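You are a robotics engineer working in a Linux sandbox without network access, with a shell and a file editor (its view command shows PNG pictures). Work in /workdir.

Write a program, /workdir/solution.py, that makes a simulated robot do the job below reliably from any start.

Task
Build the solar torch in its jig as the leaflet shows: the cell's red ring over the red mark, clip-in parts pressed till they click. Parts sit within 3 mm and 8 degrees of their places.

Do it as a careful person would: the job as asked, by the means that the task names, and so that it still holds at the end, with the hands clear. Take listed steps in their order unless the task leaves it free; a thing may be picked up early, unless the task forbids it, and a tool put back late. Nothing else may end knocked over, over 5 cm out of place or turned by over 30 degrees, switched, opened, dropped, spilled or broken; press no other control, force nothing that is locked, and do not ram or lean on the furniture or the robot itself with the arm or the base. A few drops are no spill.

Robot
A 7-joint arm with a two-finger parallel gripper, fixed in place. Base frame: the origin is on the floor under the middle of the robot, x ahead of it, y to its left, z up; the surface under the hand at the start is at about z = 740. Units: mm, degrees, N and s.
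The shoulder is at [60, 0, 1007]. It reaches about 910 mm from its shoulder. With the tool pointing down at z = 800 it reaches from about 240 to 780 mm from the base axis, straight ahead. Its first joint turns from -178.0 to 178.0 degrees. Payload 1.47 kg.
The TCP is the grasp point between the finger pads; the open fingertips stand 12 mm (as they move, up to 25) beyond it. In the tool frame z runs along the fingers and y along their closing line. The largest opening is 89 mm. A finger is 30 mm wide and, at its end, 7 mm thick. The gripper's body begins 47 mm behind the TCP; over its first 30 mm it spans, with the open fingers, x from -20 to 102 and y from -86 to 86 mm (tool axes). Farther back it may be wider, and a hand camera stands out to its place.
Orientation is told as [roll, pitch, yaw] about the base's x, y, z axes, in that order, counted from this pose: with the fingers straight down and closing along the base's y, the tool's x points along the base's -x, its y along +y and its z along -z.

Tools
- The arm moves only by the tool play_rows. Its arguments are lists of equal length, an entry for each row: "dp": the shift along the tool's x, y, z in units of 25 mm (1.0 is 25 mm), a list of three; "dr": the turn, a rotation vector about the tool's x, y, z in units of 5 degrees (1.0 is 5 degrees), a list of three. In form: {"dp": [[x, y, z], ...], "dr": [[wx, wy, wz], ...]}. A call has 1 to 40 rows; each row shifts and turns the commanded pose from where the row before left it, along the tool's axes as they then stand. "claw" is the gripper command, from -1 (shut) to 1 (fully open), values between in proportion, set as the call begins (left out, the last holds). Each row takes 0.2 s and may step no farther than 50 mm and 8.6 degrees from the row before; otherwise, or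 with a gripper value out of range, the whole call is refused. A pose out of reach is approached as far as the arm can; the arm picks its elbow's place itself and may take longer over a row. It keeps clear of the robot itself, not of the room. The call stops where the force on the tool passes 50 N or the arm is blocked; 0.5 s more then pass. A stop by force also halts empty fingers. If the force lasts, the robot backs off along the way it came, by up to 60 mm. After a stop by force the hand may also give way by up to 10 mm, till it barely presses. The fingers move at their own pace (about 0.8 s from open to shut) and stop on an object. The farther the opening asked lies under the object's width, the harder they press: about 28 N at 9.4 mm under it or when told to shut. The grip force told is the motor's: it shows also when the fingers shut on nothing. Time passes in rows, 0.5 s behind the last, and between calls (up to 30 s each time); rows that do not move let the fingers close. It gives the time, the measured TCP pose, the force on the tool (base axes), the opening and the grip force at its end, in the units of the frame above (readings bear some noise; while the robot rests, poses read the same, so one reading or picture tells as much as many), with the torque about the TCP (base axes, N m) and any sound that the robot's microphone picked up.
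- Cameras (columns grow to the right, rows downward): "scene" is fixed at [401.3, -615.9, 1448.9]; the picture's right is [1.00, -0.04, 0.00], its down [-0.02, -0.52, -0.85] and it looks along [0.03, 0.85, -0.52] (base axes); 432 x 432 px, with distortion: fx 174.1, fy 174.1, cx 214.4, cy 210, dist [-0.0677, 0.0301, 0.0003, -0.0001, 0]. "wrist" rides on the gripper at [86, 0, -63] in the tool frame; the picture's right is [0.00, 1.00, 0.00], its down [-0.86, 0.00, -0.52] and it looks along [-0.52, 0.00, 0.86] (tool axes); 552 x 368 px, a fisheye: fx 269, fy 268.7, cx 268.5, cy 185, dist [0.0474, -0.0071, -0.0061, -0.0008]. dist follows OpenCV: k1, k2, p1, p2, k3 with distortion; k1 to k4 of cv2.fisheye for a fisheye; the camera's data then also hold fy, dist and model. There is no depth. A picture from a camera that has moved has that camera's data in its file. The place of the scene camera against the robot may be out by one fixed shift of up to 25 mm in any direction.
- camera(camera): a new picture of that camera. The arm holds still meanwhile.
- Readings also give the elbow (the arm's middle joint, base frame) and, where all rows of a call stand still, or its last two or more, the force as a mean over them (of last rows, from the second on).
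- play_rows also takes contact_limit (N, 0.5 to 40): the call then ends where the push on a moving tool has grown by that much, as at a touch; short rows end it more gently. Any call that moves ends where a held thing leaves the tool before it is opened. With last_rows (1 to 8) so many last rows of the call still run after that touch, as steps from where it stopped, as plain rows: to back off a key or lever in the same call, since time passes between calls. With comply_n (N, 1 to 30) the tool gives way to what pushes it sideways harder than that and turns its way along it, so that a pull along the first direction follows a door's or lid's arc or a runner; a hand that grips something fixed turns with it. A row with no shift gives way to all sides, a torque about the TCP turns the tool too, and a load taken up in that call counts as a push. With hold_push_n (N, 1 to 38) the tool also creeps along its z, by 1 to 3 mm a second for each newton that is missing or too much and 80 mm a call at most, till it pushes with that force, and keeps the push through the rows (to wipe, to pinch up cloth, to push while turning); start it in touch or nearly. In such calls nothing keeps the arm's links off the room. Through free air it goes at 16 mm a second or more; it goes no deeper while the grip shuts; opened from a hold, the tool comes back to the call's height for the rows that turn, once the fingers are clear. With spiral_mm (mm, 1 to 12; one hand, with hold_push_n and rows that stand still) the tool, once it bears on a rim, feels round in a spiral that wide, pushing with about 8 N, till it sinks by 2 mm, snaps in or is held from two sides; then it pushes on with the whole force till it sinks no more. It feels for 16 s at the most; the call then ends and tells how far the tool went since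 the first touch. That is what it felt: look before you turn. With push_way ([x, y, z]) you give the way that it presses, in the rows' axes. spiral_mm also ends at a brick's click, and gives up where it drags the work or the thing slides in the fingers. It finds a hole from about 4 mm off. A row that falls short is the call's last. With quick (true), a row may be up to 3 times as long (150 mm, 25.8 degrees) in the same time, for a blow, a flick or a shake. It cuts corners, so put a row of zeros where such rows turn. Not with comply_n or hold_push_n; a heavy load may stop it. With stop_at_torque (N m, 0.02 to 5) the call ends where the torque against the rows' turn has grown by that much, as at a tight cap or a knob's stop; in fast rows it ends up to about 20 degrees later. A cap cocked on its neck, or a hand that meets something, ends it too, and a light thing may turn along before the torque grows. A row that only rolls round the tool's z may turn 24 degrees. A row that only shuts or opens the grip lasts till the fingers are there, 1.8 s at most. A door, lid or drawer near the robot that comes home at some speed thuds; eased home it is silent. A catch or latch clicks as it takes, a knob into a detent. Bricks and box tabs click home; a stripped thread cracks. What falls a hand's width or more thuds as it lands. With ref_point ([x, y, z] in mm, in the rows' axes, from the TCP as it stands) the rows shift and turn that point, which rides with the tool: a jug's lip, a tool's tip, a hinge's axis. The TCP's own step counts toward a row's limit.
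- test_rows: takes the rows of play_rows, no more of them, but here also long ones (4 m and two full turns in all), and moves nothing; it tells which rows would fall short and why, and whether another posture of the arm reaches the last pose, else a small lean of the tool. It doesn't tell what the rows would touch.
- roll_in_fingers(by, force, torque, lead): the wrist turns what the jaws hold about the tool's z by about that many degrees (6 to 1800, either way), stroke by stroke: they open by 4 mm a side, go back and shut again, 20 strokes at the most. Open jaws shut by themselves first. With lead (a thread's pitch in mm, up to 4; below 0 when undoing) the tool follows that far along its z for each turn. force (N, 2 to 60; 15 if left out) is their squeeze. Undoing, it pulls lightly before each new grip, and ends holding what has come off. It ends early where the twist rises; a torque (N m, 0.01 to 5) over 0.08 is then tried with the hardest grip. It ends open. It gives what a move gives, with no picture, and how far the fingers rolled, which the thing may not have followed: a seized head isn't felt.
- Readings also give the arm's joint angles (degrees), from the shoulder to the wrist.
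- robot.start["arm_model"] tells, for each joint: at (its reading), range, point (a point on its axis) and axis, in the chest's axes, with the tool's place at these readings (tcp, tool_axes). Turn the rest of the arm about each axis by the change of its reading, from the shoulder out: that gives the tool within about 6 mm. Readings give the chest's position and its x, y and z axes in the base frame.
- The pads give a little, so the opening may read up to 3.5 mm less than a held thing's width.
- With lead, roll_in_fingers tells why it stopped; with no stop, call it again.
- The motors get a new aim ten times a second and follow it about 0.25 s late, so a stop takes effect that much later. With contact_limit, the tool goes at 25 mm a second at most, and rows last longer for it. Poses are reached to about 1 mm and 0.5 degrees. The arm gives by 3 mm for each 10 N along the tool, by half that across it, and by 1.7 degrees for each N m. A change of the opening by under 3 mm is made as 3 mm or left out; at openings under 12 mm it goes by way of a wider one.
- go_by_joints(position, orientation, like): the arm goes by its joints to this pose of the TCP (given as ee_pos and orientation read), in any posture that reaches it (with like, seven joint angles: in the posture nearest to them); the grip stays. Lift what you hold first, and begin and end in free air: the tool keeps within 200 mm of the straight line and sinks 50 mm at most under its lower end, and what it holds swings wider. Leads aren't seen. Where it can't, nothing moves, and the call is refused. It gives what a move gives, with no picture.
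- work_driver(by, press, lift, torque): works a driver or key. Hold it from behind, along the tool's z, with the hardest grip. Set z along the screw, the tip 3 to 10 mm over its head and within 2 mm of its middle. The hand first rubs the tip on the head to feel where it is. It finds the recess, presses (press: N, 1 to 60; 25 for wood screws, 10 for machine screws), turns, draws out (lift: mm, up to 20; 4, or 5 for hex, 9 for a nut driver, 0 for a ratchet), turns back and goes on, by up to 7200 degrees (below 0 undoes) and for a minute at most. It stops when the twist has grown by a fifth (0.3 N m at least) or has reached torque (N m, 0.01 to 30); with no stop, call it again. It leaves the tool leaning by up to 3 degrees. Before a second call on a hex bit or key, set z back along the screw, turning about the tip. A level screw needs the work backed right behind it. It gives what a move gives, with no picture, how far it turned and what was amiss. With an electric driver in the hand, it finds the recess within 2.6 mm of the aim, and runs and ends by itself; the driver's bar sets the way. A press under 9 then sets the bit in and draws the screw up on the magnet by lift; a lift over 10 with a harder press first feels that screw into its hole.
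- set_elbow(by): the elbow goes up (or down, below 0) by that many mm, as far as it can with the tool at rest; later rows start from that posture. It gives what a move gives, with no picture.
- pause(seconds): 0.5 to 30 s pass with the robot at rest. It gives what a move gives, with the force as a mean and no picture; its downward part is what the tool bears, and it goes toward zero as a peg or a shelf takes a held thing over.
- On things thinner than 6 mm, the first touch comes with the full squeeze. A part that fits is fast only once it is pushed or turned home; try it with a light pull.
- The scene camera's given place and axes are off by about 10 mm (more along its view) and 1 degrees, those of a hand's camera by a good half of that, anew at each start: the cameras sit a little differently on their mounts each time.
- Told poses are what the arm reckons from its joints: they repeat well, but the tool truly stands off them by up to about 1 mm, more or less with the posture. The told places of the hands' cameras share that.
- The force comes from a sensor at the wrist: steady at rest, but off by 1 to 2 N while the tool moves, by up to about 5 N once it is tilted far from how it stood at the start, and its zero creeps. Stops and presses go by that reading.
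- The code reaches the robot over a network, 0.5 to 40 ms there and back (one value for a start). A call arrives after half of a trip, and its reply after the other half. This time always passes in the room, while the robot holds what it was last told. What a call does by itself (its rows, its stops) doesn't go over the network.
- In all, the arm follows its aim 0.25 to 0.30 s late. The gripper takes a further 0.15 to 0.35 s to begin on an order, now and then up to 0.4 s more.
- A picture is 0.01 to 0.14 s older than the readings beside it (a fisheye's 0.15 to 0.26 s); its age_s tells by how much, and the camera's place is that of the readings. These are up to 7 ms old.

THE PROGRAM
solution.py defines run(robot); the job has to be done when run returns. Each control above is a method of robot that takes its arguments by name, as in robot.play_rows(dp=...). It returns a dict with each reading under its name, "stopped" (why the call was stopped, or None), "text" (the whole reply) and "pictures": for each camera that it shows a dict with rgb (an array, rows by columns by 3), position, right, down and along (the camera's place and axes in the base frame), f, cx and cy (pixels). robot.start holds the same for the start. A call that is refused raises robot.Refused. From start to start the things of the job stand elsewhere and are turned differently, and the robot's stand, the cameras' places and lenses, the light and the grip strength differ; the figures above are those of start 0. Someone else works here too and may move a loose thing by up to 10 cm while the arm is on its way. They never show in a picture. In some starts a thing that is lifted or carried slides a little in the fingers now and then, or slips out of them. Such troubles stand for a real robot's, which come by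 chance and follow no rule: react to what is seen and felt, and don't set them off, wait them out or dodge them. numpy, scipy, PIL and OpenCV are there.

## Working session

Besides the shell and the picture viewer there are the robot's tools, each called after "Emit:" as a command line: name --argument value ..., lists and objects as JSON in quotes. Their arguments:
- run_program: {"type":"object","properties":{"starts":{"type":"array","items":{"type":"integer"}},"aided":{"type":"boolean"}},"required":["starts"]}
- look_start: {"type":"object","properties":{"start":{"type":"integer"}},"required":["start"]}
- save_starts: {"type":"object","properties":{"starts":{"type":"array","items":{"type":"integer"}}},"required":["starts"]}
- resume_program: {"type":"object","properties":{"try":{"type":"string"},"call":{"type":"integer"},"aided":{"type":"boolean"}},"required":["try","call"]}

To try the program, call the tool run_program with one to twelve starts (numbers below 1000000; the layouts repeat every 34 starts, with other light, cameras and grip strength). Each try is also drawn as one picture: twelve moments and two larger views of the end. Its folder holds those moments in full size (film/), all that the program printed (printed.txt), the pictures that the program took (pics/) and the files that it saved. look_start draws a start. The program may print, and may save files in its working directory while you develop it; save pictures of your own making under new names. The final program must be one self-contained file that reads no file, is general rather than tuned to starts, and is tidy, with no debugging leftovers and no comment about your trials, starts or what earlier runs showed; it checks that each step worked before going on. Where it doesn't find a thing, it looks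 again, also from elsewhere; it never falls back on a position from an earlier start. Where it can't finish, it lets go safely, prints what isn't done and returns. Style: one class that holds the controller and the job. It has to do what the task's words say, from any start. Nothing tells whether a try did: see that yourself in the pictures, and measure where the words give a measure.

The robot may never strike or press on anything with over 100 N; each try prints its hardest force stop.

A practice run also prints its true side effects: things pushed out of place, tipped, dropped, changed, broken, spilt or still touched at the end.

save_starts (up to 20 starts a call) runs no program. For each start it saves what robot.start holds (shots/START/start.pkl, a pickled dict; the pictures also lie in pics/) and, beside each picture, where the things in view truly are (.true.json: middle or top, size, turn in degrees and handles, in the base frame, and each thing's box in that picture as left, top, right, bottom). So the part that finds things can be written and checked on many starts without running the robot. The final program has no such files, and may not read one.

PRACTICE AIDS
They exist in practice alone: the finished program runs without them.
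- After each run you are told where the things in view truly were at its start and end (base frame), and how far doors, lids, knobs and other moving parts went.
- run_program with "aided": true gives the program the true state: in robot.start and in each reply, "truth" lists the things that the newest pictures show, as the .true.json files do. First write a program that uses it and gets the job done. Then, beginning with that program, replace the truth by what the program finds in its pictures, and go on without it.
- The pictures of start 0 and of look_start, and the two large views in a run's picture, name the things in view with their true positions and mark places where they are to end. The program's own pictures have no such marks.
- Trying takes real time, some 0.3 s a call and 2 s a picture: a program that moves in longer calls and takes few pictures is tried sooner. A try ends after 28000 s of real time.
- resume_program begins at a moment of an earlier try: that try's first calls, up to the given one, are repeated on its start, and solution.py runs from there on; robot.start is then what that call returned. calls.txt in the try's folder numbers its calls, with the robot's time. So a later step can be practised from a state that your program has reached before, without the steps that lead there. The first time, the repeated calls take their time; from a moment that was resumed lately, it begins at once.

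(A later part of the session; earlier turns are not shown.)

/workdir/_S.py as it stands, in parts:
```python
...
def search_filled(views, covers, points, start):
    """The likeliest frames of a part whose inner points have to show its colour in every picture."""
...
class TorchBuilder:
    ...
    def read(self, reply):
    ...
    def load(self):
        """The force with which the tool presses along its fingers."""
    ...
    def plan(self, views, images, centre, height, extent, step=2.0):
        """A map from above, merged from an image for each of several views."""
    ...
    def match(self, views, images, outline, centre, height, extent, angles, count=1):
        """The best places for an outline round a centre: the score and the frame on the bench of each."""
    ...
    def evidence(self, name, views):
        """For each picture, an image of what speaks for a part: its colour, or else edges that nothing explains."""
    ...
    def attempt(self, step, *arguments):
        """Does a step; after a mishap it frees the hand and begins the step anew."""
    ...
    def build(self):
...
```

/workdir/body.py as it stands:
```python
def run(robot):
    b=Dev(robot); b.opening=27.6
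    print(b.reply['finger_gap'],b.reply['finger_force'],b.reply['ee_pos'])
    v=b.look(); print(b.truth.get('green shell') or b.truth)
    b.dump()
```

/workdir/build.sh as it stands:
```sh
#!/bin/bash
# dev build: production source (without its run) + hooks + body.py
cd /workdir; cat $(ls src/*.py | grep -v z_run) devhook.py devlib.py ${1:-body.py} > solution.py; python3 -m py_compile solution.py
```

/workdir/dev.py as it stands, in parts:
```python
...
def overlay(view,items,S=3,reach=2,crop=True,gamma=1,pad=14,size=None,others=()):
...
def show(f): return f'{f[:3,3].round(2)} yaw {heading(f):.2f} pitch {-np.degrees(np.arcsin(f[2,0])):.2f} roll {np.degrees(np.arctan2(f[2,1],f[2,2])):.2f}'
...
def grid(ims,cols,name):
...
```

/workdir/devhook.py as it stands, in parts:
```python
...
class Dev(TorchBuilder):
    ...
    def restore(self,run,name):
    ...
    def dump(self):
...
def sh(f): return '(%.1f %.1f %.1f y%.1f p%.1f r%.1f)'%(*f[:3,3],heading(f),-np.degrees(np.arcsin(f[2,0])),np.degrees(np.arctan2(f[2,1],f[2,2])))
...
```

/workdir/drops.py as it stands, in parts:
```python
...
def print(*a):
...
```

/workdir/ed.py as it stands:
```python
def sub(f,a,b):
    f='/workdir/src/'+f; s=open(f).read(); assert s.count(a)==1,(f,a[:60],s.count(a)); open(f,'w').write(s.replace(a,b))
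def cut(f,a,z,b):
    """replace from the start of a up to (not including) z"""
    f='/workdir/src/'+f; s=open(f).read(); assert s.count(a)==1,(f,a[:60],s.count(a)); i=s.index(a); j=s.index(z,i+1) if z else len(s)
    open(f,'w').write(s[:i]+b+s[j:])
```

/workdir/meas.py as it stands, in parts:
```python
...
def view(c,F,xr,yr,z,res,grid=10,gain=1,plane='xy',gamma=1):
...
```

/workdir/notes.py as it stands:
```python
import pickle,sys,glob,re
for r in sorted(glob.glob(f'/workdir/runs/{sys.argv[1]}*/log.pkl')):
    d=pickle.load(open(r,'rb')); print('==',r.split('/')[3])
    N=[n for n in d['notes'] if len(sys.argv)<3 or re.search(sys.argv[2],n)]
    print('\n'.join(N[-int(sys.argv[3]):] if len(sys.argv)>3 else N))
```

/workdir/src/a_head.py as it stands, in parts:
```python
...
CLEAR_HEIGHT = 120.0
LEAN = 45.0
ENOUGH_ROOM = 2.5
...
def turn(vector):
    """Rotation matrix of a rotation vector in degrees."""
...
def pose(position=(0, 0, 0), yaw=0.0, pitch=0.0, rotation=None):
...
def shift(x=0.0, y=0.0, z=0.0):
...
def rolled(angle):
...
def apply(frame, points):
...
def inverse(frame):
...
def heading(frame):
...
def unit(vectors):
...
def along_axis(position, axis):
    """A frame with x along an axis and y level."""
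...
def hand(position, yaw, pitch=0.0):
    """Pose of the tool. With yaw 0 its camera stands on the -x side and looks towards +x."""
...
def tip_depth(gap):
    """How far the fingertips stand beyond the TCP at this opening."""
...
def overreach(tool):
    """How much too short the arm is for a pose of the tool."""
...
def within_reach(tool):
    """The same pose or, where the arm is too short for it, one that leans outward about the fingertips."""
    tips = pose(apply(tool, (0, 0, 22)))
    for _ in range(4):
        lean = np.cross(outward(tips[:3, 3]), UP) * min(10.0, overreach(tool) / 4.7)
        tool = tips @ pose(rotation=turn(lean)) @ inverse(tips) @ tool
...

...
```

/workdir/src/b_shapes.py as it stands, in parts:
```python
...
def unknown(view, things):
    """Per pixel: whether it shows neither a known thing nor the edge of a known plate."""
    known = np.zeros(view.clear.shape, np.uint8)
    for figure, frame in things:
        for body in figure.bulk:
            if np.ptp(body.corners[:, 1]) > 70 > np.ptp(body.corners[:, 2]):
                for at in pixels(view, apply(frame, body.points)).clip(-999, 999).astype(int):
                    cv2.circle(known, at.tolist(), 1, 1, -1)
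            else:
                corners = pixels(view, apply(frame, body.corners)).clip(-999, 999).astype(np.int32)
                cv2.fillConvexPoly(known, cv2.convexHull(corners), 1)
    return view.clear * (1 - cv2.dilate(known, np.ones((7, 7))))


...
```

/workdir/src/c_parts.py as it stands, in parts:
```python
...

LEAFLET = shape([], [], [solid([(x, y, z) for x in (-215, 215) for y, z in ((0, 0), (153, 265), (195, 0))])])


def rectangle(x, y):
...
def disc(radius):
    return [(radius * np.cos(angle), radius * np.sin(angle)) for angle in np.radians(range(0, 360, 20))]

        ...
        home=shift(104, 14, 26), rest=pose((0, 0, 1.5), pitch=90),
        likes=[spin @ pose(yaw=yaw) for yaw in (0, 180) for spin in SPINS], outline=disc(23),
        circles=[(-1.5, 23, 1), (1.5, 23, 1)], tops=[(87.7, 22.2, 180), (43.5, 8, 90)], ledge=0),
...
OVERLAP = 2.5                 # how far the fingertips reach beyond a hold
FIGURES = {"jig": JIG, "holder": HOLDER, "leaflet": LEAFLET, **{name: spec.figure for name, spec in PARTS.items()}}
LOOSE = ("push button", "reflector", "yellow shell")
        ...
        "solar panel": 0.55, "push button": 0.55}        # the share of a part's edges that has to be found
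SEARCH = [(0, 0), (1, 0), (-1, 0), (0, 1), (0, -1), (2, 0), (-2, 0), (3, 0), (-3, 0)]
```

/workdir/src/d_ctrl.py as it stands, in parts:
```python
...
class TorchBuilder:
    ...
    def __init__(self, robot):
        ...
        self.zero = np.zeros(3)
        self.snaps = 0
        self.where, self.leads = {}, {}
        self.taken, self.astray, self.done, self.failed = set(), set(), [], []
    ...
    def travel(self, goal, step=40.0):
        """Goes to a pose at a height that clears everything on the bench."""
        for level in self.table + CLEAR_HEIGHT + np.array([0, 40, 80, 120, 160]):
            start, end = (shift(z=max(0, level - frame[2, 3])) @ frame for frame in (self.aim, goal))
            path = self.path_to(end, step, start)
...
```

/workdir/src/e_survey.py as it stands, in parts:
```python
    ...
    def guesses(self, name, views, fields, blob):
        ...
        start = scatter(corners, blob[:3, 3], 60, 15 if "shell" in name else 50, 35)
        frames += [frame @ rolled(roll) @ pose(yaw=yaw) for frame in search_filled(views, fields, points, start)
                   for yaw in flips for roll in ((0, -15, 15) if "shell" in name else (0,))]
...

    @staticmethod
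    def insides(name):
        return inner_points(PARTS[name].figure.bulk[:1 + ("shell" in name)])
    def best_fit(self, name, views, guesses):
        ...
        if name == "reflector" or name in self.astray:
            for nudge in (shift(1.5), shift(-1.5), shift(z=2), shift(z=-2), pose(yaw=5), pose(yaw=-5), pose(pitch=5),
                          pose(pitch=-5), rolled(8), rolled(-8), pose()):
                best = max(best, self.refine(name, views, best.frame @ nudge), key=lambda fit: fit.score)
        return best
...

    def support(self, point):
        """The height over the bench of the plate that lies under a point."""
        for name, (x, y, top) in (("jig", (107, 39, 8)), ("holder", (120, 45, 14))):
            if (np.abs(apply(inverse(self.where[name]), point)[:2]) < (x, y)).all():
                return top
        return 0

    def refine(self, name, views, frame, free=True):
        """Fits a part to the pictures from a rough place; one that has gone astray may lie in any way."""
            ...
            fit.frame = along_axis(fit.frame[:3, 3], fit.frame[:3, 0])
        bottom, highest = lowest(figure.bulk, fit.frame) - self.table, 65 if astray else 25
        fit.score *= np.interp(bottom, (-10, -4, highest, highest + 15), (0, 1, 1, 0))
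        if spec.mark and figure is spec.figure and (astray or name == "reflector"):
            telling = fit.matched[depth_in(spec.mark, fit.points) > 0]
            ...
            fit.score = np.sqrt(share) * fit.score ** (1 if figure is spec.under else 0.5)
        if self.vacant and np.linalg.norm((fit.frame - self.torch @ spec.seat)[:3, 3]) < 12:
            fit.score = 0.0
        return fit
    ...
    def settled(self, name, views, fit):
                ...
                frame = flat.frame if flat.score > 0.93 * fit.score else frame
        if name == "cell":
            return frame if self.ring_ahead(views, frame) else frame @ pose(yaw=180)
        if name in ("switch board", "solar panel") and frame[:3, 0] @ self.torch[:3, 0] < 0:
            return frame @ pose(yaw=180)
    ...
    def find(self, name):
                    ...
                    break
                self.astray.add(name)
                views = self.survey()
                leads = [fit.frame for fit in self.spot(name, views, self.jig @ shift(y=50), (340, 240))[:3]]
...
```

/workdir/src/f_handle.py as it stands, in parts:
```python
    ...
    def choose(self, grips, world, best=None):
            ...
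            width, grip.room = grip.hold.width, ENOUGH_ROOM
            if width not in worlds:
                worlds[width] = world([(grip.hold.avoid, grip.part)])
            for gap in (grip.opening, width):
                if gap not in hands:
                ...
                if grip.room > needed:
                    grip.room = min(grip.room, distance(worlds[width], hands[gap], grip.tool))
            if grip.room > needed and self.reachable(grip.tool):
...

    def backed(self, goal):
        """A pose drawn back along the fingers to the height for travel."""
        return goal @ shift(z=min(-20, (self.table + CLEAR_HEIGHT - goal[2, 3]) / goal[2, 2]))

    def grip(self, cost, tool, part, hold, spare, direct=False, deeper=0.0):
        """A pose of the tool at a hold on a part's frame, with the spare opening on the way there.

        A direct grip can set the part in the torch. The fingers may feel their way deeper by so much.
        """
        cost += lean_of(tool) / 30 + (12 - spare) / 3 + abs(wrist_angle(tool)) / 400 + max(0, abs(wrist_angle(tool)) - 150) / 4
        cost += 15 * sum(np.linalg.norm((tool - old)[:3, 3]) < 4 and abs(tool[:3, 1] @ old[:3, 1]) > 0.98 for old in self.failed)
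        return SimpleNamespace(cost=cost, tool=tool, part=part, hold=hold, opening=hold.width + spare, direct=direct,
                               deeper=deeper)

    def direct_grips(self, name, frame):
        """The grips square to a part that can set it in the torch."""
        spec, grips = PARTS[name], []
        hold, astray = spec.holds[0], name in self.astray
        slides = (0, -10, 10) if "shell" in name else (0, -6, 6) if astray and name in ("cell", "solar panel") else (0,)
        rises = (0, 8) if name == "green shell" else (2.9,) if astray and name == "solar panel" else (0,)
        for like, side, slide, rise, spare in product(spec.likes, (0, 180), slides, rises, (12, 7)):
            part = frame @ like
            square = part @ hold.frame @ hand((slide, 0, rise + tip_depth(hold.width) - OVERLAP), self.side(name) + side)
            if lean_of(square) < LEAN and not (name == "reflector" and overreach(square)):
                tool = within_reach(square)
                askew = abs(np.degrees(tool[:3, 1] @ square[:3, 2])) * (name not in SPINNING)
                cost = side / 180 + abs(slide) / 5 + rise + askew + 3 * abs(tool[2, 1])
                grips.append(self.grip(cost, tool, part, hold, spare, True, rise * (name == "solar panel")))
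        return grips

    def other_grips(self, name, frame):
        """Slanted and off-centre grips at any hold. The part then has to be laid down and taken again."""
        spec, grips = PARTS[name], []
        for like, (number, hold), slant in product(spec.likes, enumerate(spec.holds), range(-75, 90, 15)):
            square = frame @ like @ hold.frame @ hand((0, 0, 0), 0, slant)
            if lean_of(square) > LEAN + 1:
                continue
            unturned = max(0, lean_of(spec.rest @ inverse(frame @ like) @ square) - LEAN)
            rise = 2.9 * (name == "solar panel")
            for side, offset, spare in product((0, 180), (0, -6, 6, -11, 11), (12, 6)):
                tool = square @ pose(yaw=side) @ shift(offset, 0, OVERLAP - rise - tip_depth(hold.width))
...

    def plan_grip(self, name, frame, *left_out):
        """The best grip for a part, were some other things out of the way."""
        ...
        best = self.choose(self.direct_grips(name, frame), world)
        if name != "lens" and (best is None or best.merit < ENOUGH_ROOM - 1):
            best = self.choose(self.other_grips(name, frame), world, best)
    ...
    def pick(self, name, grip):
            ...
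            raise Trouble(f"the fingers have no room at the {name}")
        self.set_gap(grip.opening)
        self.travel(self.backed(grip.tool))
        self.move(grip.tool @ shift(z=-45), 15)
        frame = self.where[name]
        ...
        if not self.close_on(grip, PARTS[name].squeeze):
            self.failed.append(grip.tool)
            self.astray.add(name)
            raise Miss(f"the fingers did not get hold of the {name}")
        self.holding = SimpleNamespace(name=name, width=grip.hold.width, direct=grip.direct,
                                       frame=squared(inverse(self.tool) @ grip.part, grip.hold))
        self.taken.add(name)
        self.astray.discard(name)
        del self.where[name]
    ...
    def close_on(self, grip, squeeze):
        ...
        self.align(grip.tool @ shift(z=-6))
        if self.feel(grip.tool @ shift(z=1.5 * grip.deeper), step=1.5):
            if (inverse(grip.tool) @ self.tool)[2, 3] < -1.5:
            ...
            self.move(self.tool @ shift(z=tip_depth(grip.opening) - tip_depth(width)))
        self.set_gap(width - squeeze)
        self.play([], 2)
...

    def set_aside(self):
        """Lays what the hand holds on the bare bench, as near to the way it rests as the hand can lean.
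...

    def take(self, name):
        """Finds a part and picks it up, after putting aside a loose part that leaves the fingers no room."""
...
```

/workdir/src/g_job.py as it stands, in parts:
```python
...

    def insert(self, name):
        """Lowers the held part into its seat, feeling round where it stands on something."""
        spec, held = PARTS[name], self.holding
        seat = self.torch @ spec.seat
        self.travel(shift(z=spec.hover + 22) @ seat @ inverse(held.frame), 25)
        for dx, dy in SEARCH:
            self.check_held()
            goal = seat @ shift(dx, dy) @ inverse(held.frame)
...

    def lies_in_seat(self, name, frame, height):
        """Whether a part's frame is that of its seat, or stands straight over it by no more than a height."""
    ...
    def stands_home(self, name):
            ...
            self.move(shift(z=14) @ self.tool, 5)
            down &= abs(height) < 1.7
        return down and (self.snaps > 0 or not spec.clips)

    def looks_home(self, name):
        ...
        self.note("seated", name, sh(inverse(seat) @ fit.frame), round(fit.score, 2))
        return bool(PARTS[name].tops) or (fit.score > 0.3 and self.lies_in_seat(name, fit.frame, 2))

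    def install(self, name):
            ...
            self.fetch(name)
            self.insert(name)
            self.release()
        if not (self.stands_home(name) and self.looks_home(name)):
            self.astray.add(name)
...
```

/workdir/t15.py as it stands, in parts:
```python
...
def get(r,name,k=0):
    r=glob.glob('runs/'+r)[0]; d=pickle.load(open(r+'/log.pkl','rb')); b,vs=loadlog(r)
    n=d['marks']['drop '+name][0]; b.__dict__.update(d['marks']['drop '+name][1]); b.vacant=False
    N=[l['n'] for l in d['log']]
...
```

View /workdir/v/a.png

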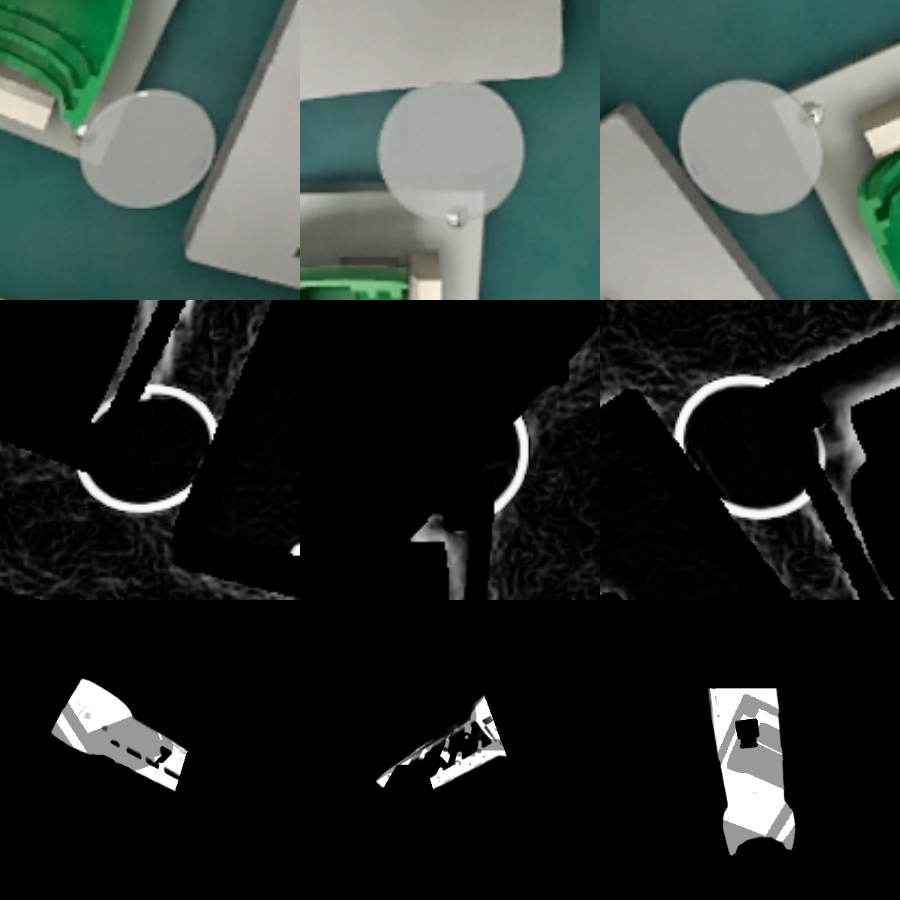

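```bash
cd /workdir && python3 - <<'E'
from ed import *
cut('b_shapes.py','''    known = np.zeros(view.clear.shape''','''    return view.clear * (1 - cv2.dilate''','''    known = np.zeros(view.clear.shape, np.uint8)
    for figure, frame in things:
        for body in figure.bulk:
            edges = pixels(view, apply(frame, body.points)).clip(-999, 999).astype(np.int32)
            if np.ptp(body.corners[:, 1]) > 70 > np.ptp(body.corners[:, 2]):
                for at in edges:
                    cv2.circle(known, at.tolist(), 1, 1, -1)
                continue
            for x in np.arange(body.corners[:, 0].min(), body.corners[:, 0].max(), 60):     # long edges show bent
                cv2.fillConvexPoly(known, cv2.convexHull(edges[np.abs(body.points[:, 0] - x - 30) < 34]), 1)
''')
sub('e_survey.py','''            for nudge in (shift(1.5), shift(-1.5), shift(z=2), shift(z=-2), pose(yaw=5), pose(yaw=-5), pose(pitch=5),
                          pose(pitch=-5), rolled(8), rolled(-8), pose()):
''','''            for nudge in NUDGES[2 * ("shell" not in name):]:
''')
sub('c_parts.py','''SEARCH = [''','''NUDGES = [shift(9), shift(-9), shift(1.5), shift(-1.5), shift(z=2), shift(z=-2), pose(yaw=5), pose(yaw=-5),
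          pose(pitch=5), pose(pitch=-5), rolled(8), rolled(-8), pose()]
SEARCH = [''')
# handling
cut('f_handle.py','    def backed(','    def plan_grip(','''    def backed(self, goal):
        """A pose drawn back along the fingers, towards the height for travel."""
        return goal @ shift(z=np.clip((self.table + CLEAR_HEIGHT - goal[2, 3]) / min(goal[2, 2], -0.1), -90, -20))

    def grip(self, cost, tool, part, hold, spare, direct=False, rise=0.0):
        """A pose of the tool at a hold on a part's frame, with the spare opening on the way there.

        A direct grip can set the part in the torch. With a rise, the fingers begin so much higher and feel their way.
        """
        tool, wrist = shift(z=rise) @ tool, abs(wrist_angle(tool))
        cost += lean_of(tool) / 30 + (12 - spare) / 3 + wrist / 400 + max(0, wrist - 150) / 4
        cost += 15 * sum(np.linalg.norm((tool - old)[:3, 3]) < 4 and abs(tool[:3, 1] @ old[:3, 1]) > 0.98
                         for old in self.failed)
        return SimpleNamespace(cost=cost, tool=tool, part=part, hold=hold, opening=hold.width + spare, direct=direct,
                               rise=rise)

    def direct_grips(self, name, frame):
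        """The grips square to a part that can set it in the torch."""
        spec, grips = PARTS[name], []
        hold, astray = spec.grip, name in self.astray
        slides = (0, -10, 10) if "shell" in name else (0, -6, 6) if astray and name in ("cell", "solar panel") else (0,)
        highs = (0, 8) if name == "green shell" else (0,)
        for like, side, slide, high, spare in product(spec.likes, (0, 180), slides, highs, (12, 7)):
            part = frame @ like
            square = part @ hold.frame @ hand((slide, 0, high + tip_depth(hold.width) - OVERLAP), self.side(name) + side)
            if lean_of(square) < 45 and not (name == "reflector" and overreach(square)):
                tool = within_reach(square)
                askew = abs(np.degrees(tool[:3, 1] @ square[:3, 2])) * (name not in SPINNING)
                cost = side / 180 + abs(slide) / 5 + high + askew + 3 * abs(tool[2, 1])
                grips.append(self.grip(cost, tool, part, hold, spare, True, RISE * (astray and hold.thin)))
        return grips

    def other_grips(self, name, frame):
        """Slanted and off-centre grips at any hold. The part then has to be laid down and taken again."""
        spec, grips = PARTS[name], []
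        for like, (number, hold), slant in product(spec.likes, enumerate(spec.holds), np.arange(-180, 180, 7.5)):
            square = frame @ like @ hold.frame @ hand((0, 0, 0), 0, slant)
            if lean_of(square) > LEAN or (name == "lens" and abs(slant) > 45) or (slant % 15 and not hold.thin):
                continue
            for side in (0, 180):
                turned_hand = square @ pose(yaw=side)
                laid = (pose() if name == "lens" else spec.rest) @ inverse(frame @ like) @ turned_hand
                left = lean_of(laid) - (75 if "shell" in name else 45)
                cost = 20 + number / 2 + 3 * abs(square[2, 1]) + lean_of(laid) / 10 + 80 * (left > spec.rights)
                for offset, spare in product((0, -13.5, 13.5) if hold.thin else (0, -6, 6, -11, 11), (12, 6)):
                    tool = turned_hand @ shift(offset, 0, (1.5 if hold.thin else OVERLAP) - tip_depth(hold.width))
                    if not overreach(tool):
                        grips.append(self.grip(cost + abs(offset) / 10, tool, frame @ like, hold, spare,
                                               rise=RISE * hold.thin))
        return grips

''')
sub('f_handle.py','''        if name != "lens" and (best is None or best.merit < ENOUGH_ROOM - 1):''','''        if best is None or best.merit < ENOUGH_ROOM - 1:''')
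sub('c_parts.py','''FIGURES = {''','''RISE = 2.9                    # how far over a thin hold they begin to feel
FIGURES = {''')
sub('a_head.py','LEAN = 45.0','LEAN = 63.0')
sub('f_handle.py','''        self.set_gap(grip.opening)
        self.travel(self.backed(grip.tool))
''','''        self.failed.append(grip.tool)
        self.set_gap(grip.opening)
        self.travel(self.backed(grip.tool))
''')
sub('f_handle.py','''            self.failed.append(grip.tool)
            self.astray.add(name)
''','''            self.astray.add(name)
''')
sub('f_handle.py','''        self.taken.add(name)
''','''        self.failed.pop()
        self.taken.add(name)
''')
cut('f_handle.py','''        if self.feel(grip.tool @ shift(z=1.5 * grip.deeper)''','''        self.set_gap(width - squeeze)''','''        if self.feel(grip.tool, step=1.5) or (grip.rise and self.feel(shift(z=-1.5 * grip.rise) @ grip.tool, step=0.7)):
            if self.tool[2, 3] > grip.tool[2, 3] + 1.5:
                return False
            self.move(self.tool @ shift(z=tip_depth(grip.opening) - tip_depth(width)))
''')
cut('f_handle.py','    def set_aside(','    def take(','''    def lying_places(self, held):
        """Poses of the tool that lay a held part on the bare bench, turned as far towards rest as the hand can lean."""
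        spec, spot, options = PARTS[held.name], self.free_spot(), []
        for (number, yaw), limit in product(enumerate((0, 180, 45, 135, 225, 315)), (75, 60, 52, 45, 30, 0)):
            tool = pose(yaw=heading(self.jig) + yaw) @ spec.rest @ inverse(held.frame)
            left = max(0, lean_of(tool) - limit)
            tool = pose(rotation=turn(-unit(yaw_and_lean(tool)[1]) * left)) @ tool
            tool = shift(*spot - (tool @ held.frame)[:3, 3]) @ tool
            bodies, bottom = gripper(held.width), lowest(spec.figure.bulk, tool @ held.frame)
            fall = max(0, bottom - lowest(bodies[:6], tool), bottom - lowest(bodies[6:], tool) + 8)
            cost = number // 2 + fall / 3 + (left / 4 if left <= spec.rights + 3 else 80 + lean_of(tool))
            options.append(self.grip(cost, shift(z=self.table + 3 + fall - bottom) @ tool, pose(), held.hold, 9))
        return options

    def set_aside(self):
        """Lays what the hand holds on the bare bench. The lens goes back into its slot in the holder."""
        held, world = self.holding, partial(self.surroundings, ())
        spec = PARTS[held.name]
        if held.name == "lens" and self.grips(held.width):
            slots = [self.where["holder"] @ spec.home @ pose(yaw=yaw) for yaw in (0, 180)]
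            place = self.choose([self.grip(0, shift(z=7) @ slot @ inverse(held.frame), slot, held.hold, 9)
                                 for slot in slots], world)
            if place is not None and self.lower_into(place.part, 7.5):
                return self.release()
        options = self.lying_places(held)
        goal = (self.choose(options, world) or options[0]).tool
        self.note("aside", sh(inverse(self.jig) @ goal @ held.frame), round(lean_of(goal)))
        self.travel(shift(z=30) @ goal, 25)
        self.align(shift(z=30) @ goal, 0.5, 3)
        if not self.pinches():
            raise Miss(f"the {held.name} has left the fingers")
        self.zero = self.force.copy()
        self.feel(shift(z=2) @ goal, 2, 3) or self.feel(shift(z=-9) @ goal, 1.5, 0.7)
        self.where[held.name] = self.tool @ held.frame
        tilted = (self.where[held.name] @ inverse(spec.rest))[2, 2] < 0.99
        if tilted or spec.home is not None or not self.grips(held.width):
            self.astray.add(held.name)
        self.release()

    def lower_into(self, seat, gate):
        """Lowers the held part into a seat, feeling round where it stands on something; tells whether it went in."""
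        held = self.holding
        spec = PARTS[held.name]
        self.travel(shift(z=spec.hover + 22) @ seat @ inverse(held.frame), 25)
        for dx, dy in SEARCH:
            self.check_held()
            goal = seat @ shift(dx, dy) @ inverse(held.frame)
            self.zero = self.force.copy()
            if self.feel(shift(z=spec.hover) @ goal, step=3):
                raise Miss(f"the {held.name} met something over its seat")
            self.align(shift(z=spec.hover) @ goal)
            self.zero = self.force.copy()
            self.feel(shift(z=-2.5) @ goal)
            self.check_grip()
            height = (self.tool @ held.frame)[2, 3] - seat[2, 3]
            tips = apply(self.tool, [(x, 0, tip_depth(self.gap)) for x in (-15, 15)])[:, 2].min() - self.torch[2, 3]
            self.note("lowered", dx, dy, sh(inverse(seat) @ self.tool @ held.frame), round(tips, 1), self.reply.get("heard"))
            if height < gate or (spec.ledge is not None and abs(tips - spec.ledge + 0.6) < 2):
                self.move(shift(z=0.4) @ self.tool)
                self.where[held.name] = seat
                return True
            self.move(shift(z=spec.hover + 5 - height) @ self.tool, 3)
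        return False

''')
sub('f_handle.py','''width=grip.hold.width, direct=grip.direct,''','''hold=grip.hold, width=grip.hold.width, direct=grip.direct,''')
sub('f_handle.py','''            if width not in worlds:
                worlds[width] = world([(grip.hold.avoid, grip.part)])
''','''            if id(grip.hold) not in worlds:
                worlds[id(grip.hold)] = world([(grip.hold.avoid, grip.part)])
''')
sub('f_handle.py','distance(worlds[width], hands','distance(worlds[id(grip.hold)], hands')
sub('f_handle.py','for _ in range(4):\n            self.take','for _ in range(5):\n            self.take')
cut('g_job.py','    def insert(','    def lies_in_seat','''    def insert(self, name):
        if not self.lower_into(self.torch @ PARTS[name].seat, PARTS[name].gate):
            raise Miss(f"the {name} does not go into its seat")
        self.vacant = False
        self.release()

''')
sub('g_job.py','''            self.insert(name)
            self.release()
''','''            self.insert(name)
''')
sub('g_job.py','''            down &= abs(height) < 1.7
''','''            down &= abs(height) < 1.7
            self.vacant |= first < -3.5 and x == spec.tops[0][0]
''')
sub('g_job.py','''                self.snaps = 0
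''','''                self.snaps, self.vacant = 0, False
''')
sub('g_job.py','''        return bool(PARTS[name].tops) or''','''        if name == "cell":
            return self.ring_ahead([view], seat)
        return bool(PARTS[name].tops) or''')
sub('d_ctrl.py','''        for level in self.table + CLEAR_HEIGHT + np.array([0, 40, 80, 120, 160]):
''','''        height, held = CLEAR_HEIGHT, self.holding
        for rung in self.path_to(goal, step) if held is not None else ():
            height = max(height, TALLEST + rung[2, 3] - lowest(PARTS[held.name].figure.bulk, rung @ held.frame))
        for level in self.table + height + np.array([0, 40, 80, 120, 160]):
''')
sub('a_head.py','LEAN = 63.0','TALLEST = 70.0                # no thing of the kit stands higher over the bench\nLEAN = 63.0')
E
export OMP_NUM_THREADS=1; time python3 t14.py 037 "green|lens|switch|cell"; python3 t1.py | tail -3
```

```text
037_35 green  s0.92 e1.8 tilt 4/4 yaw 0 19s
037_37 green  s0.40 e16.3 tilt 81/2 yaw 1 22s
037_39 green  s0.85 e2.6 tilt 150/146 yaw 0 19s
037_41 green  s0.75 e3.2 tilt 168/163 yaw -1 18s
037_43 green  s0.94 e2.2 tilt 4/4 yaw -0 17s
037_45 green  s0.90 e2.2 tilt 11/11 yaw 1 25s
037_35 cell s0.95 e0.6 tilt 0/119 yaw -0 6s
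037_37 cell s0.92 e0.6 tilt 0/111 yaw 1 5s
037_43 cell s0.97 e1.0 tilt 0/79 yaw -0 5s
037_45 cell s0.93 e0.3 tilt 40/41 yaw 1 4s
037_35 switch s0.91 e0.5 tilt 1/0 yaw 0 7s
037_37 switch s0.88 e0.8 tilt 21/21 yaw 1 8s
037_43 switch s0.90 e1.2 tilt 130/131 yaw -1 8s
037_45 switch s0.91 e0.9 tilt 18/17 yaw 1 6s
037_35 lens s0.69 e1.1 tilt 56/115 yaw -2 4s
037_37 lens no views
037_43 lens s0.60 e158.7 tilt 12/79 yaw 6 5s
037_45 lens s0.60 e4.7 tilt 0/5 yaw -2 2s
028_start6   11s |[19. 53.] 1:0.86/0.67 261:0.34/0.19 |[167.  84.] 1:0.93/0.80
028_start7   14s |[ 23. -53.] 1:0.82/0.66 252:0.32/0.21 |[188. 199.] 2:1.00/0.83
028_start8   14s |[-162.  179.] 0:0.84/0.65 0:0.83/0.56 |[148. 167.] 2:0.91/0.76
real	1m37.775s
user	3m6.272s
sys	0m4.841s
```

```bash
cd /workdir && python3 - <<'E'
from ed import *
cut('e_survey.py','''        frames += [frame @ rolled(roll) @ pose(yaw=yaw)''','''    @staticmethod
    def insides''','''        middle, found = shift(z=points[:, 2].mean()), search_filled(views, fields, points, start)
        if "shell" in name:
            found += [along_axis((frame @ middle)[:3, 3], frame[:3, 0]) @ inverse(middle) for frame in found]
        frames += [frame @ pose(yaw=yaw) for frame in found for yaw in flips]
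        return frames + [frame @ middle @ rolled(180) @ inverse(middle) for frame in frames if spec.under]

''')
sub('c_parts.py','outline=disc(23),','outline=disc(27),')
sub('e_survey.py','''        if self.vacant and np.linalg.norm((fit.frame - self.torch @ spec.seat)[:3, 3]) < 12:
''','''        if any(np.linalg.norm((fit.frame - frame)[:3, 3]) < 12 for frame in self.vacant):
''')
sub('d_ctrl.py','self.vacant = False','self.vacant = []')
sub('g_job.py','        self.vacant = False\n','        self.vacant.clear()\n')
sub('g_job.py','self.snaps, self.vacant = 0, False','self.snaps, self.vacant = 0, []')
sub('g_job.py','''            self.vacant |= first < -3.5 and x == spec.tops[0][0]
''','''            if first < -3.5 and x == spec.tops[0][0]:
                self.vacant.append(self.torch @ spec.seat)
''')
sub('f_handle.py','''            self.astray.add(name)
            raise Miss(f"the fingers did not''','''            self.vacant += [frame] * (name == "lens" and name in self.astray and grip.direct)
            self.astray.add(name)
            raise Miss(f"the fingers did not''')
E
sed -i 's/b.vacant=False/b.vacant=[]/' t14.py t15.py
export OMP_NUM_THREADS=1; time python3 t14.py 037,033 "green|lens|yellow"
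```

```text
037_35 green  s0.92 e1.8 tilt 4/4 yaw 0 15s
037_37 green  s0.86 e2.2 tilt 1/2 yaw 1 19s
037_39 green  s0.85 e2.6 tilt 150/146 yaw 0 16s
037_41 green  s0.75 e3.2 tilt 168/163 yaw -1 16s
037_43 green  s0.94 e2.2 tilt 4/4 yaw -0 15s
037_45 green  s0.90 e2.2 tilt 11/11 yaw 1 21s
033_25 green  s0.50 e16.5 tilt 22/16 yaw -4 18s
033_28 green  s0.93 e2.3 tilt 4/4 yaw 1 14s
033_31 green  s0.90 e2.6 tilt 15/16 yaw -0 16s
033_4 green  s0.91 e2.3 tilt 4/5 yaw 0 19s
033_6 green  s0.77 e3.5 tilt 52/52 yaw -0 16s
033_8 green  s0.91 e2.1 tilt 4/4 yaw -0 17s
037_35 lens s0.69 e1.1 tilt 56/115 yaw -2 4s
037_37 lens no views
037_43 lens s0.62 e155.1 tilt 12/79 yaw -174 5s
037_45 lens s0.60 e4.7 tilt 0/5 yaw -2 3s
033_28 lens s0.86 e209.2 tilt 46/25 yaw -95 2s
033_4 lens s0.95 e196.4 tilt 43/46 yaw 91 3s
033_8 lens no views
037_35 yellow s0.89 e0.6 tilt 0/0 yaw 1 17s
037_37 yellow s0.87 e1.1 tilt 23/26 yaw 1 18s
037_43 yellow s0.64 e0.9 tilt 177/177 yaw -0 19s
037_45 yellow s0.89 e0.7 tilt 0/0 yaw -0 12s
033_28 yellow s0.88 e0.6 tilt 0/0 yaw 1 18s
033_4 yellow s0.89 e1.5 tilt 0/0 yaw -0 14s
real	2m51.216s
user	5m30.656s
sys	0m5.128s
```

```bash
cd /workdir && cat > t16.py <<'E'
from t15 import *
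ims=[]
for r in ('037_start43','033_start28','033_start4'):
    b,V,T=get(r,'lens',0); print(r,T['centre'],T['tilt'],show(inverse(b.jig)@pose(T['centre'])))
    aim=np.mean([v.pose[:3,3]+80*unit(v.pose[:3,2]*[1,1,0]) for v in V],0); c=pose((*aim[:2],b.table))
    ev=b.evidence('lens',V); im=[np.linalg.norm(e,axis=2) for e in ev]
    print(' blobs',[(round(s,2),int(np.linalg.norm(f[:2,3]-T['centre'][:2]))) for s,f in b.match(V,im,PARTS['lens'].outline,c,14,(150,150),[0],8)])
    F=b.spot('lens',V,c,(150,150))
    for f in F: print(' ',round(f.score,2),round(f.rank,2),show(inverse(b.jig)@f.frame))
    ims+=[overlay(v,[(LENS,F[0].frame)],3,size=(300,300),pad=40) for v in V]+[cv2.resize(cv2.cvtColor((255*b.plan(V,im,c,14,(150,150))).astype(np.uint8),cv2.COLOR_GRAY2BGR),(300,300))]
grid(ims,4,'a')
E
python3 t16.py
```

```text
037_start43 [610.0, -19.0, 746.0] 79 [95.84 53.18  5.61] yaw 90.22 pitch -0.00 roll 0.00
 blobs [(0.25, 185), (0.16, 110), (0.13, 152), (0.12, 122), (0.09, 86), (0.08, 75), (0.06, 171), (0.05, 181)]
  0.62 0.37 [-56.86  74.1   22.96] yaw -83.75 pitch -12.17 roll 0.00
  0.47 0.28 [-23.92  33.36  17.7 ] yaw -88.52 pitch -28.80 roll 0.00
  0.41 0.26 [ -5.68 101.82  20.16] yaw 100.71 pitch -36.21 roll 0.00
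  0.26 0.14 [108.39 131.81  30.33] yaw 6.63 pitch 10.18 roll 0.00
033_start28 [-49.0, -507.0, 780.0] 25 [77.02  0.3  40.51] yaw 179.59 pitch -0.00 roll 0.00
 blobs [(0.18, 88), (0.15, 187), (0.06, 137), (0.04, 132), (0.04, 137), (0.04, 129), (0.03, 153), (0.03, 173)]
  0.86 0.53 [-76.26 140.36  14.52] yaw -95.67 pitch 46.44 roll 0.00
  0.31 0.2 [-1.11 36.72 30.65] yaw -88.26 pitch -12.34 roll 0.00
033_start4 [557.0, -100.0, 788.0] 46 [77.99 -0.54 47.61] yaw 89.80 pitch -0.00 roll 0.00
 blobs [(0.21, 185), (0.07, 137), (0.05, 139), (0.05, 41), (0.05, 111), (0.02, 186), (0.02, 140), (0.02, 149)]
  0.95 0.65 [-72.69 121.17  15.58] yaw 91.01 pitch -42.77 roll 0.00
  0.35 0.17 [89.44 -3.11 49.92] yaw 166.79 pitch 29.42 roll 0.00
```

View /workdir/v/a.png

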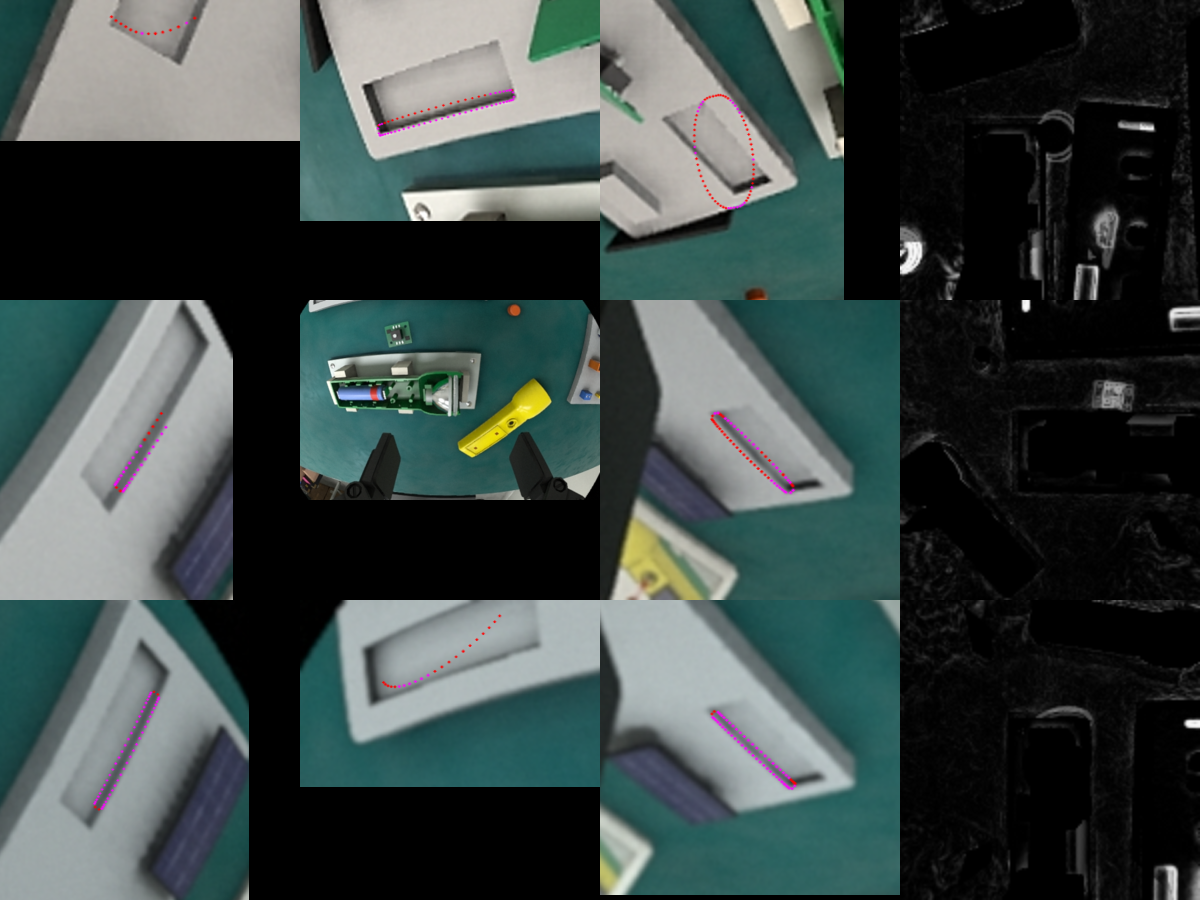

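```bash
cd /workdir && python3 - <<'E'
from ed import *
cut('e_survey.py','    def support(','    def refine(','''    def support(self, point):
        """The height over the bench of the plate or pocket that lies under a point."""
        for name, middle, half, top in FLOORS:
            if (np.abs(apply(inverse(self.where[name]), point)[:2] - middle) < half).all():
                return top
        return 0

''')
sub('e_survey.py','''        bottom, highest = lowest(figure.bulk, fit.frame) - self.table, 65 if astray else 25
        fit.score *= np.interp(bottom, (-10, -4, highest, highest + 15), (0, 1, 1, 0))
''','''        corners = apply(fit.frame, np.vstack([body.corners for body in figure.bulk]))
        foot, highest = corners[corners[:, 2].argmin()], 60 if astray else 20
        fit.score *= np.interp(foot[2] - self.table - self.support(foot), (-10, -4, highest, highest + 15), (0, 1, 1, 0))
''')
sub('c_parts.py','''

LEAFLET = ''','''FLOORS = [("holder", (104, 14), (5, 24), 3), ("holder", (-75, -24), (34, 10), 9), ("holder", (0, 0), (117, 42), 14),
          ("jig", (0, 0), (104, 36), 8)]       # on which plate, the middle, half the size and the height of each
LEAFLET = ''')
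sub('c_parts.py','outline=disc(27),','outline=disc(28) + disc(18)[::-1],')
sub('c_parts.py','range(0, 360, 20))]','range(0, 361, 20))]')
E
export OMP_NUM_THREADS=1; python3 t16.py;  python3 t14.py 037,033 "lens|cell|solar|switch|refl|push"
```

```text
037_start43 [610.0, -19.0, 746.0] 79 [95.84 53.18  5.61] yaw 90.22 pitch -0.00 roll 0.00
 blobs [(0.16, 186), (0.11, 190), (0.11, 115), (0.1, 4), (0.1, 86), (0.09, 134), (0.09, 125), (0.09, 76)]
  0.86 0.49 [96.44 53.2   5.77] yaw -98.54 pitch 73.97 roll 0.00
  0.38 0.22 [-4.27 92.26 31.94] yaw -75.06 pitch 40.86 roll 0.00
  0.26 0.15 [108.39 131.81  30.33] yaw 6.63 pitch 10.18 roll 0.00
033_start28 [-49.0, -507.0, 780.0] 25 [77.02  0.3  40.51] yaw 179.59 pitch -0.00 roll 0.00
 blobs [(0.15, 181), (0.09, 88), (0.07, 129), (0.06, 87), (0.05, 145), (0.05, 193), (0.04, 119), (0.03, 143)]
  0.56 0.35 [-68.97 129.19  25.11] yaw 87.12 pitch -42.01 roll 0.00
  0.26 0.14 [ 6.58 41.57 41.57] yaw -80.92 pitch -15.96 roll 0.00
  0.27 0.13 [-1.57 36.18 35.4 ] yaw 89.03 pitch 16.41 roll 0.00
033_start4 [557.0, -100.0, 788.0] 46 [77.99 -0.54 47.61] yaw 89.80 pitch -0.00 roll 0.00
 blobs [(0.14, 170), (0.12, 194), (0.07, 127), (0.07, 149), (0.06, 25), (0.04, 61), (0.03, 113), (0.03, 144)]
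  0.29 0.14 [90.04 -6.18 47.78] yaw -11.18 pitch -31.02 roll 0.00
037_35 cell s0.95 e0.6 tilt 0/119 yaw -0 6s
037_37 cell s0.92 e0.6 tilt 0/111 yaw 1 6s
037_43 cell s0.97 e1.0 tilt 0/79 yaw -0 6s
037_45 cell s0.93 e0.3 tilt 40/41 yaw 1 5s
033_25 cell s0.87 e0.3 tilt 90/90 yaw 96 4s
033_28 cell s0.96 e0.9 tilt 1/14 yaw 1 6s
033_4 cell s0.94 e1.2 tilt 8/98 yaw 0 6s
033_8 cell s0.93 e0.8 tilt 0/63 yaw -0 6s
037_35 switch s0.91 e0.5 tilt 1/0 yaw 0 7s
037_37 switch s0.88 e0.8 tilt 21/21 yaw 1 9s
037_43 switch s0.90 e1.2 tilt 130/131 yaw -1 9s
037_45 switch s0.91 e0.9 tilt 18/17 yaw 1 7s
033_25 switch s0.51 e9.0 tilt 11/18 yaw -3 12s
033_28 switch s0.68 e0.9 tilt 0/0 yaw 0 7s
033_4 switch s0.88 e0.4 tilt 0/0 yaw 0 3s
033_8 switch s0.90 e0.6 tilt 1/0 yaw 1 8s
037_35 reflec s0.86 e0.9 tilt 32/36 yaw -0 5s
037_37 reflec s0.83 e0.8 tilt 32/32 yaw 0 6s
037_45 reflec s0.77 e1.1 tilt 33/37 yaw 1 4s
033_28 reflec s0.89 e1.7 tilt 32/143 yaw 0 7s
033_4 reflec s0.75 e0.9 tilt 32/116 yaw 1 6s
033_8 reflec s0.85 e0.5 tilt 44/46 yaw -0 9s
037_35 lens s0.68 e0.9 tilt 56/115 yaw 179 4s
037_37 lens no views
037_43 lens s0.86 e0.6 tilt 74/79 yaw 171 5s
037_45 lens s0.53 e4.5 tilt 0/5 yaw -1 2s
033_28 lens s0.67 e1.9 tilt 2/25 yaw 0 4s
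033_4 lens s0.72 e0.8 tilt 2/46 yaw -0 4s
033_8 lens no views
037_35 solar  s0.64 e0.5 tilt 0/0 yaw 0 5s
037_37 solar  s0.85 e1.4 tilt 3/0 yaw 0 5s
037_45 solar panel no views
033_28 solar  s0.75 e1.3 tilt 0/0 yaw 1 7s
037_35 push b s0.96 e1.2 tilt 0/0 yaw 79 2s
037_45 push b s0.96 e0.3 tilt 0/0 yaw -96 2s
033_28 push b s0.97 e1.5 tilt 0/0 yaw 75 2s
```

```bash
cd /workdir && cat > res.py <<'E'
# res.py RUN MARK [part] [all]: builds a dev solution that goes on from a mark of an earlier run (finds the mark by the call's time)
import sys,pickle,os,glob
jobs={}
for a in sys.argv[1:]:
    run,mark=a.split(':'); d=pickle.load(open(f'runs/{run}/log.pkl','rb'))
    mark=[m for m in d['marks'] if m.startswith(mark)][0]
    n=d['marks'][mark][0]; t=[r['time'] for k,_,_,r in d['trace'] if k<=n and 'time' in r][-1]
    jobs[run,mark]=t; print(run,mark,'call',n,'t',t)
open('body.py','w').write(f'''JOBS={jobs!r}
def run(robot):
    b=Dev(robot); (run,mark),_=min(JOBS.items(),key=lambda j:abs(j[1]-robot.start['time'])+np.linalg.norm(_pk.load(open('/workdir/runs/'+j[0][0]+'/log.pkl','rb'))['marks'][j[0][1]][1]['tool'][:3,3]-b.tool[:3,3]))
    b.restore(run,mark); b.vacant=[]; b.read(robot.start); b.aim=b.tool.copy()
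    name=mark[5:] if mark.startswith('drop ') else [p for p in PARTS if p not in b.done][0]
    try: b.snaps=0; b.attempt(b.install,name); print('OK',name)
    except Trouble as e: print('FAILED',e)
    finally: b.dump()
''')
os.system('./build.sh body.py')
E
python3 res.py "037_start41:drop green" "037_start43:drop switch" "037_start35:drop lens" "037_start45:drop solar" "037_start43:drop yellow" "037_start43:drop lens"
```

```text
037_start41 drop green shell call 75 t 170.4
037_start43 drop switch board call 204 t 444.8
037_start35 drop lens call 318 t 673.0
037_start45 drop solar panel call 474 t 1025.3
037_start43 drop yellow shell call 1005 t 1650.4
037_start43 drop lens call 900 t 1363.8
```

```bash
cd /workdir && for a in 41:75 43:204 35:318 45:474 43:1005 43:900; do grep "^${a#*:} " runs/037_start${a%:*}/calls.txt; done
```

```text
75 170.4 s play_rows
204 444.8 s play_rows
318 673.0 s play_rows
474 1025.3 s play_rows
1005 1650.4 s play_rows
900 1363.8 s play_rows
```

Emit:
resume_program --try "037_start41" --call 75 --aided true

```text
start 41: the program ran to its end; ended at 494 s after 121 calls; force stops 0; side effects: none; picture: runs/038_start41/film.png
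truly, at the start (base frame, mm): green torch shell middle [547.0, 274.0, 751.0], turned -15.0 degrees; switch board middle [717.0, 133.0, 769.0], turned -90.0 degrees; reflector cup middle [505.0, 105.0, 753.0], turned 117.0 degrees; torch lens middle [709.0, 24.0, 766.0], turned -90.0 degrees; torch cell middle [673.0, 203.0, 758.0], turned 90.0 degrees; yellow torch shell middle [597.0, -66.0, 753.0], turned 5.0 degrees; narrow solar panel middle [719.0, 203.0, 764.0], turned -90.0 degrees; torch parts holder middle [697.0, 128.0, 759.0], turned -90.0 degrees; mirror disc middle [522.0, 436.0, 748.0], turned -90.0 degrees; blue terminal block middle [552.0, -179.0, 755.0], turned -90.0 degrees; relay middle [607.0, -179.0, 761.0], turned -90.0 degrees; light bar middle [617.0, 455.0, 769.0], turned -90.0 degrees; capacitor middle [662.0, -179.0, 765.0], turned -90.0 degrees; yellow fuse middle [552.0, -229.0, 755.0], turned -90.0 degrees
truly, at the end (base frame, mm): green torch shell middle [558.0, 128.0, 768.0], turned -90.0 degrees; switch board middle [717.0, 133.0, 769.0], turned -90.0 degrees; reflector cup middle [409.0, 202.0, 753.0], turned 125.0 degrees; torch lens middle [709.0, 24.0, 766.0], turned -90.0 degrees; torch cell middle [673.0, 203.0, 758.0], turned 90.0 degrees; yellow torch shell middle [597.0, -66.0, 753.0], turned 5.0 degrees; narrow solar panel middle [719.0, 203.0, 764.0], turned -90.0 degrees; push button middle [758.0, -59.0, 745.0], turned 23.0 degrees; torch parts holder middle [697.0, 128.0, 759.0], turned -90.0 degrees; blue terminal block middle [552.0, -179.0, 755.0], turned -90.0 degrees; mirror disc middle [522.0, 436.0, 748.0], turned -90.0 degrees; relay middle [607.0, -179.0, 761.0], turned -90.0 degrees; torch leaflet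 middle [892.0, 112.0, 873.0], turned -92.0 degrees; capacitor middle [662.0, -179.0, 765.0], turned -90.0 degrees; light bar middle [617.0, 455.0, 769.0], turned -90.0 degrees; thumb bolt middle [723.0, 452.0, 814.0], turned -90.0 degrees
OK green shell
```

```bash
cd /workdir && python3 notes.py 038 | cut -c1-150
```

```text
== 038_start41
82 looked green shell 0.38 (-150.4 12.1 64.0 y71.4 p34.8 r-42.3)
94 looked green shell 0.76 (-148.3 37.0 7.8 y54.7 p-0.6 r-168.2)
100 looked green shell 0.77 (-148.4 37.1 8.0 y54.7 p-0.5 r-168.8)
116 grip green shell 2.5 35.8 False 39.6 51.6 (-45.7 -0.0 -28.5 y0.0 p60.0 r0.0) 61
120 last look (-0.8 0.4 -0.1 y-0.1 p-0.0 r0.0) 0.81
129 aside (48.0 -112.0 87.3 y0.0 p44.6 r-0.0) 75
142 looked green shell 0.91 (2.9 -105.6 22.7 y-2.7 p-4.0 r-0.2)
148 looked green shell 0.91 (2.7 -105.8 22.1 y-2.7 p-3.9 r-0.1)
148 grip green shell 2.5 22.7 False 39.6 51.6 (8.0 0.0 9.1 y-180.0 p-0.0 r180.0) 4
152 last look (0.4 0.3 -0.0 y-0.2 p-0.0 r-0.0) 0.88
160 aside (48.0 -112.0 26.0 y0.0 p-4.2 r0.0) 4
169 looked green shell 0.94 (48.5 -111.9 22.7 y0.0 p-4.4 r-0.1)
169 grip green shell 2.5 0.4 True 39.6 51.6 (-24.0 -0.0 9.1 y-0.0 p0.0 r180.0) 4
173 last look (-0.4 -0.4 0.0 y0.1 p-0.0 r0.0) 0.88
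185 held green shell -0.6 0.0 0.81
190 lowered 0 0 (-0.2 0.8 0.3 y0.1 p-0.5 r0.0) -14.2 None
196 torch (-1.0 0.9 40.0 y0.1 p-0.0 r0.0) 0.85
196 seated green shell (-0.3 0.0 -0.3 y0.0 p-0.5 r0.1) 0.92
```

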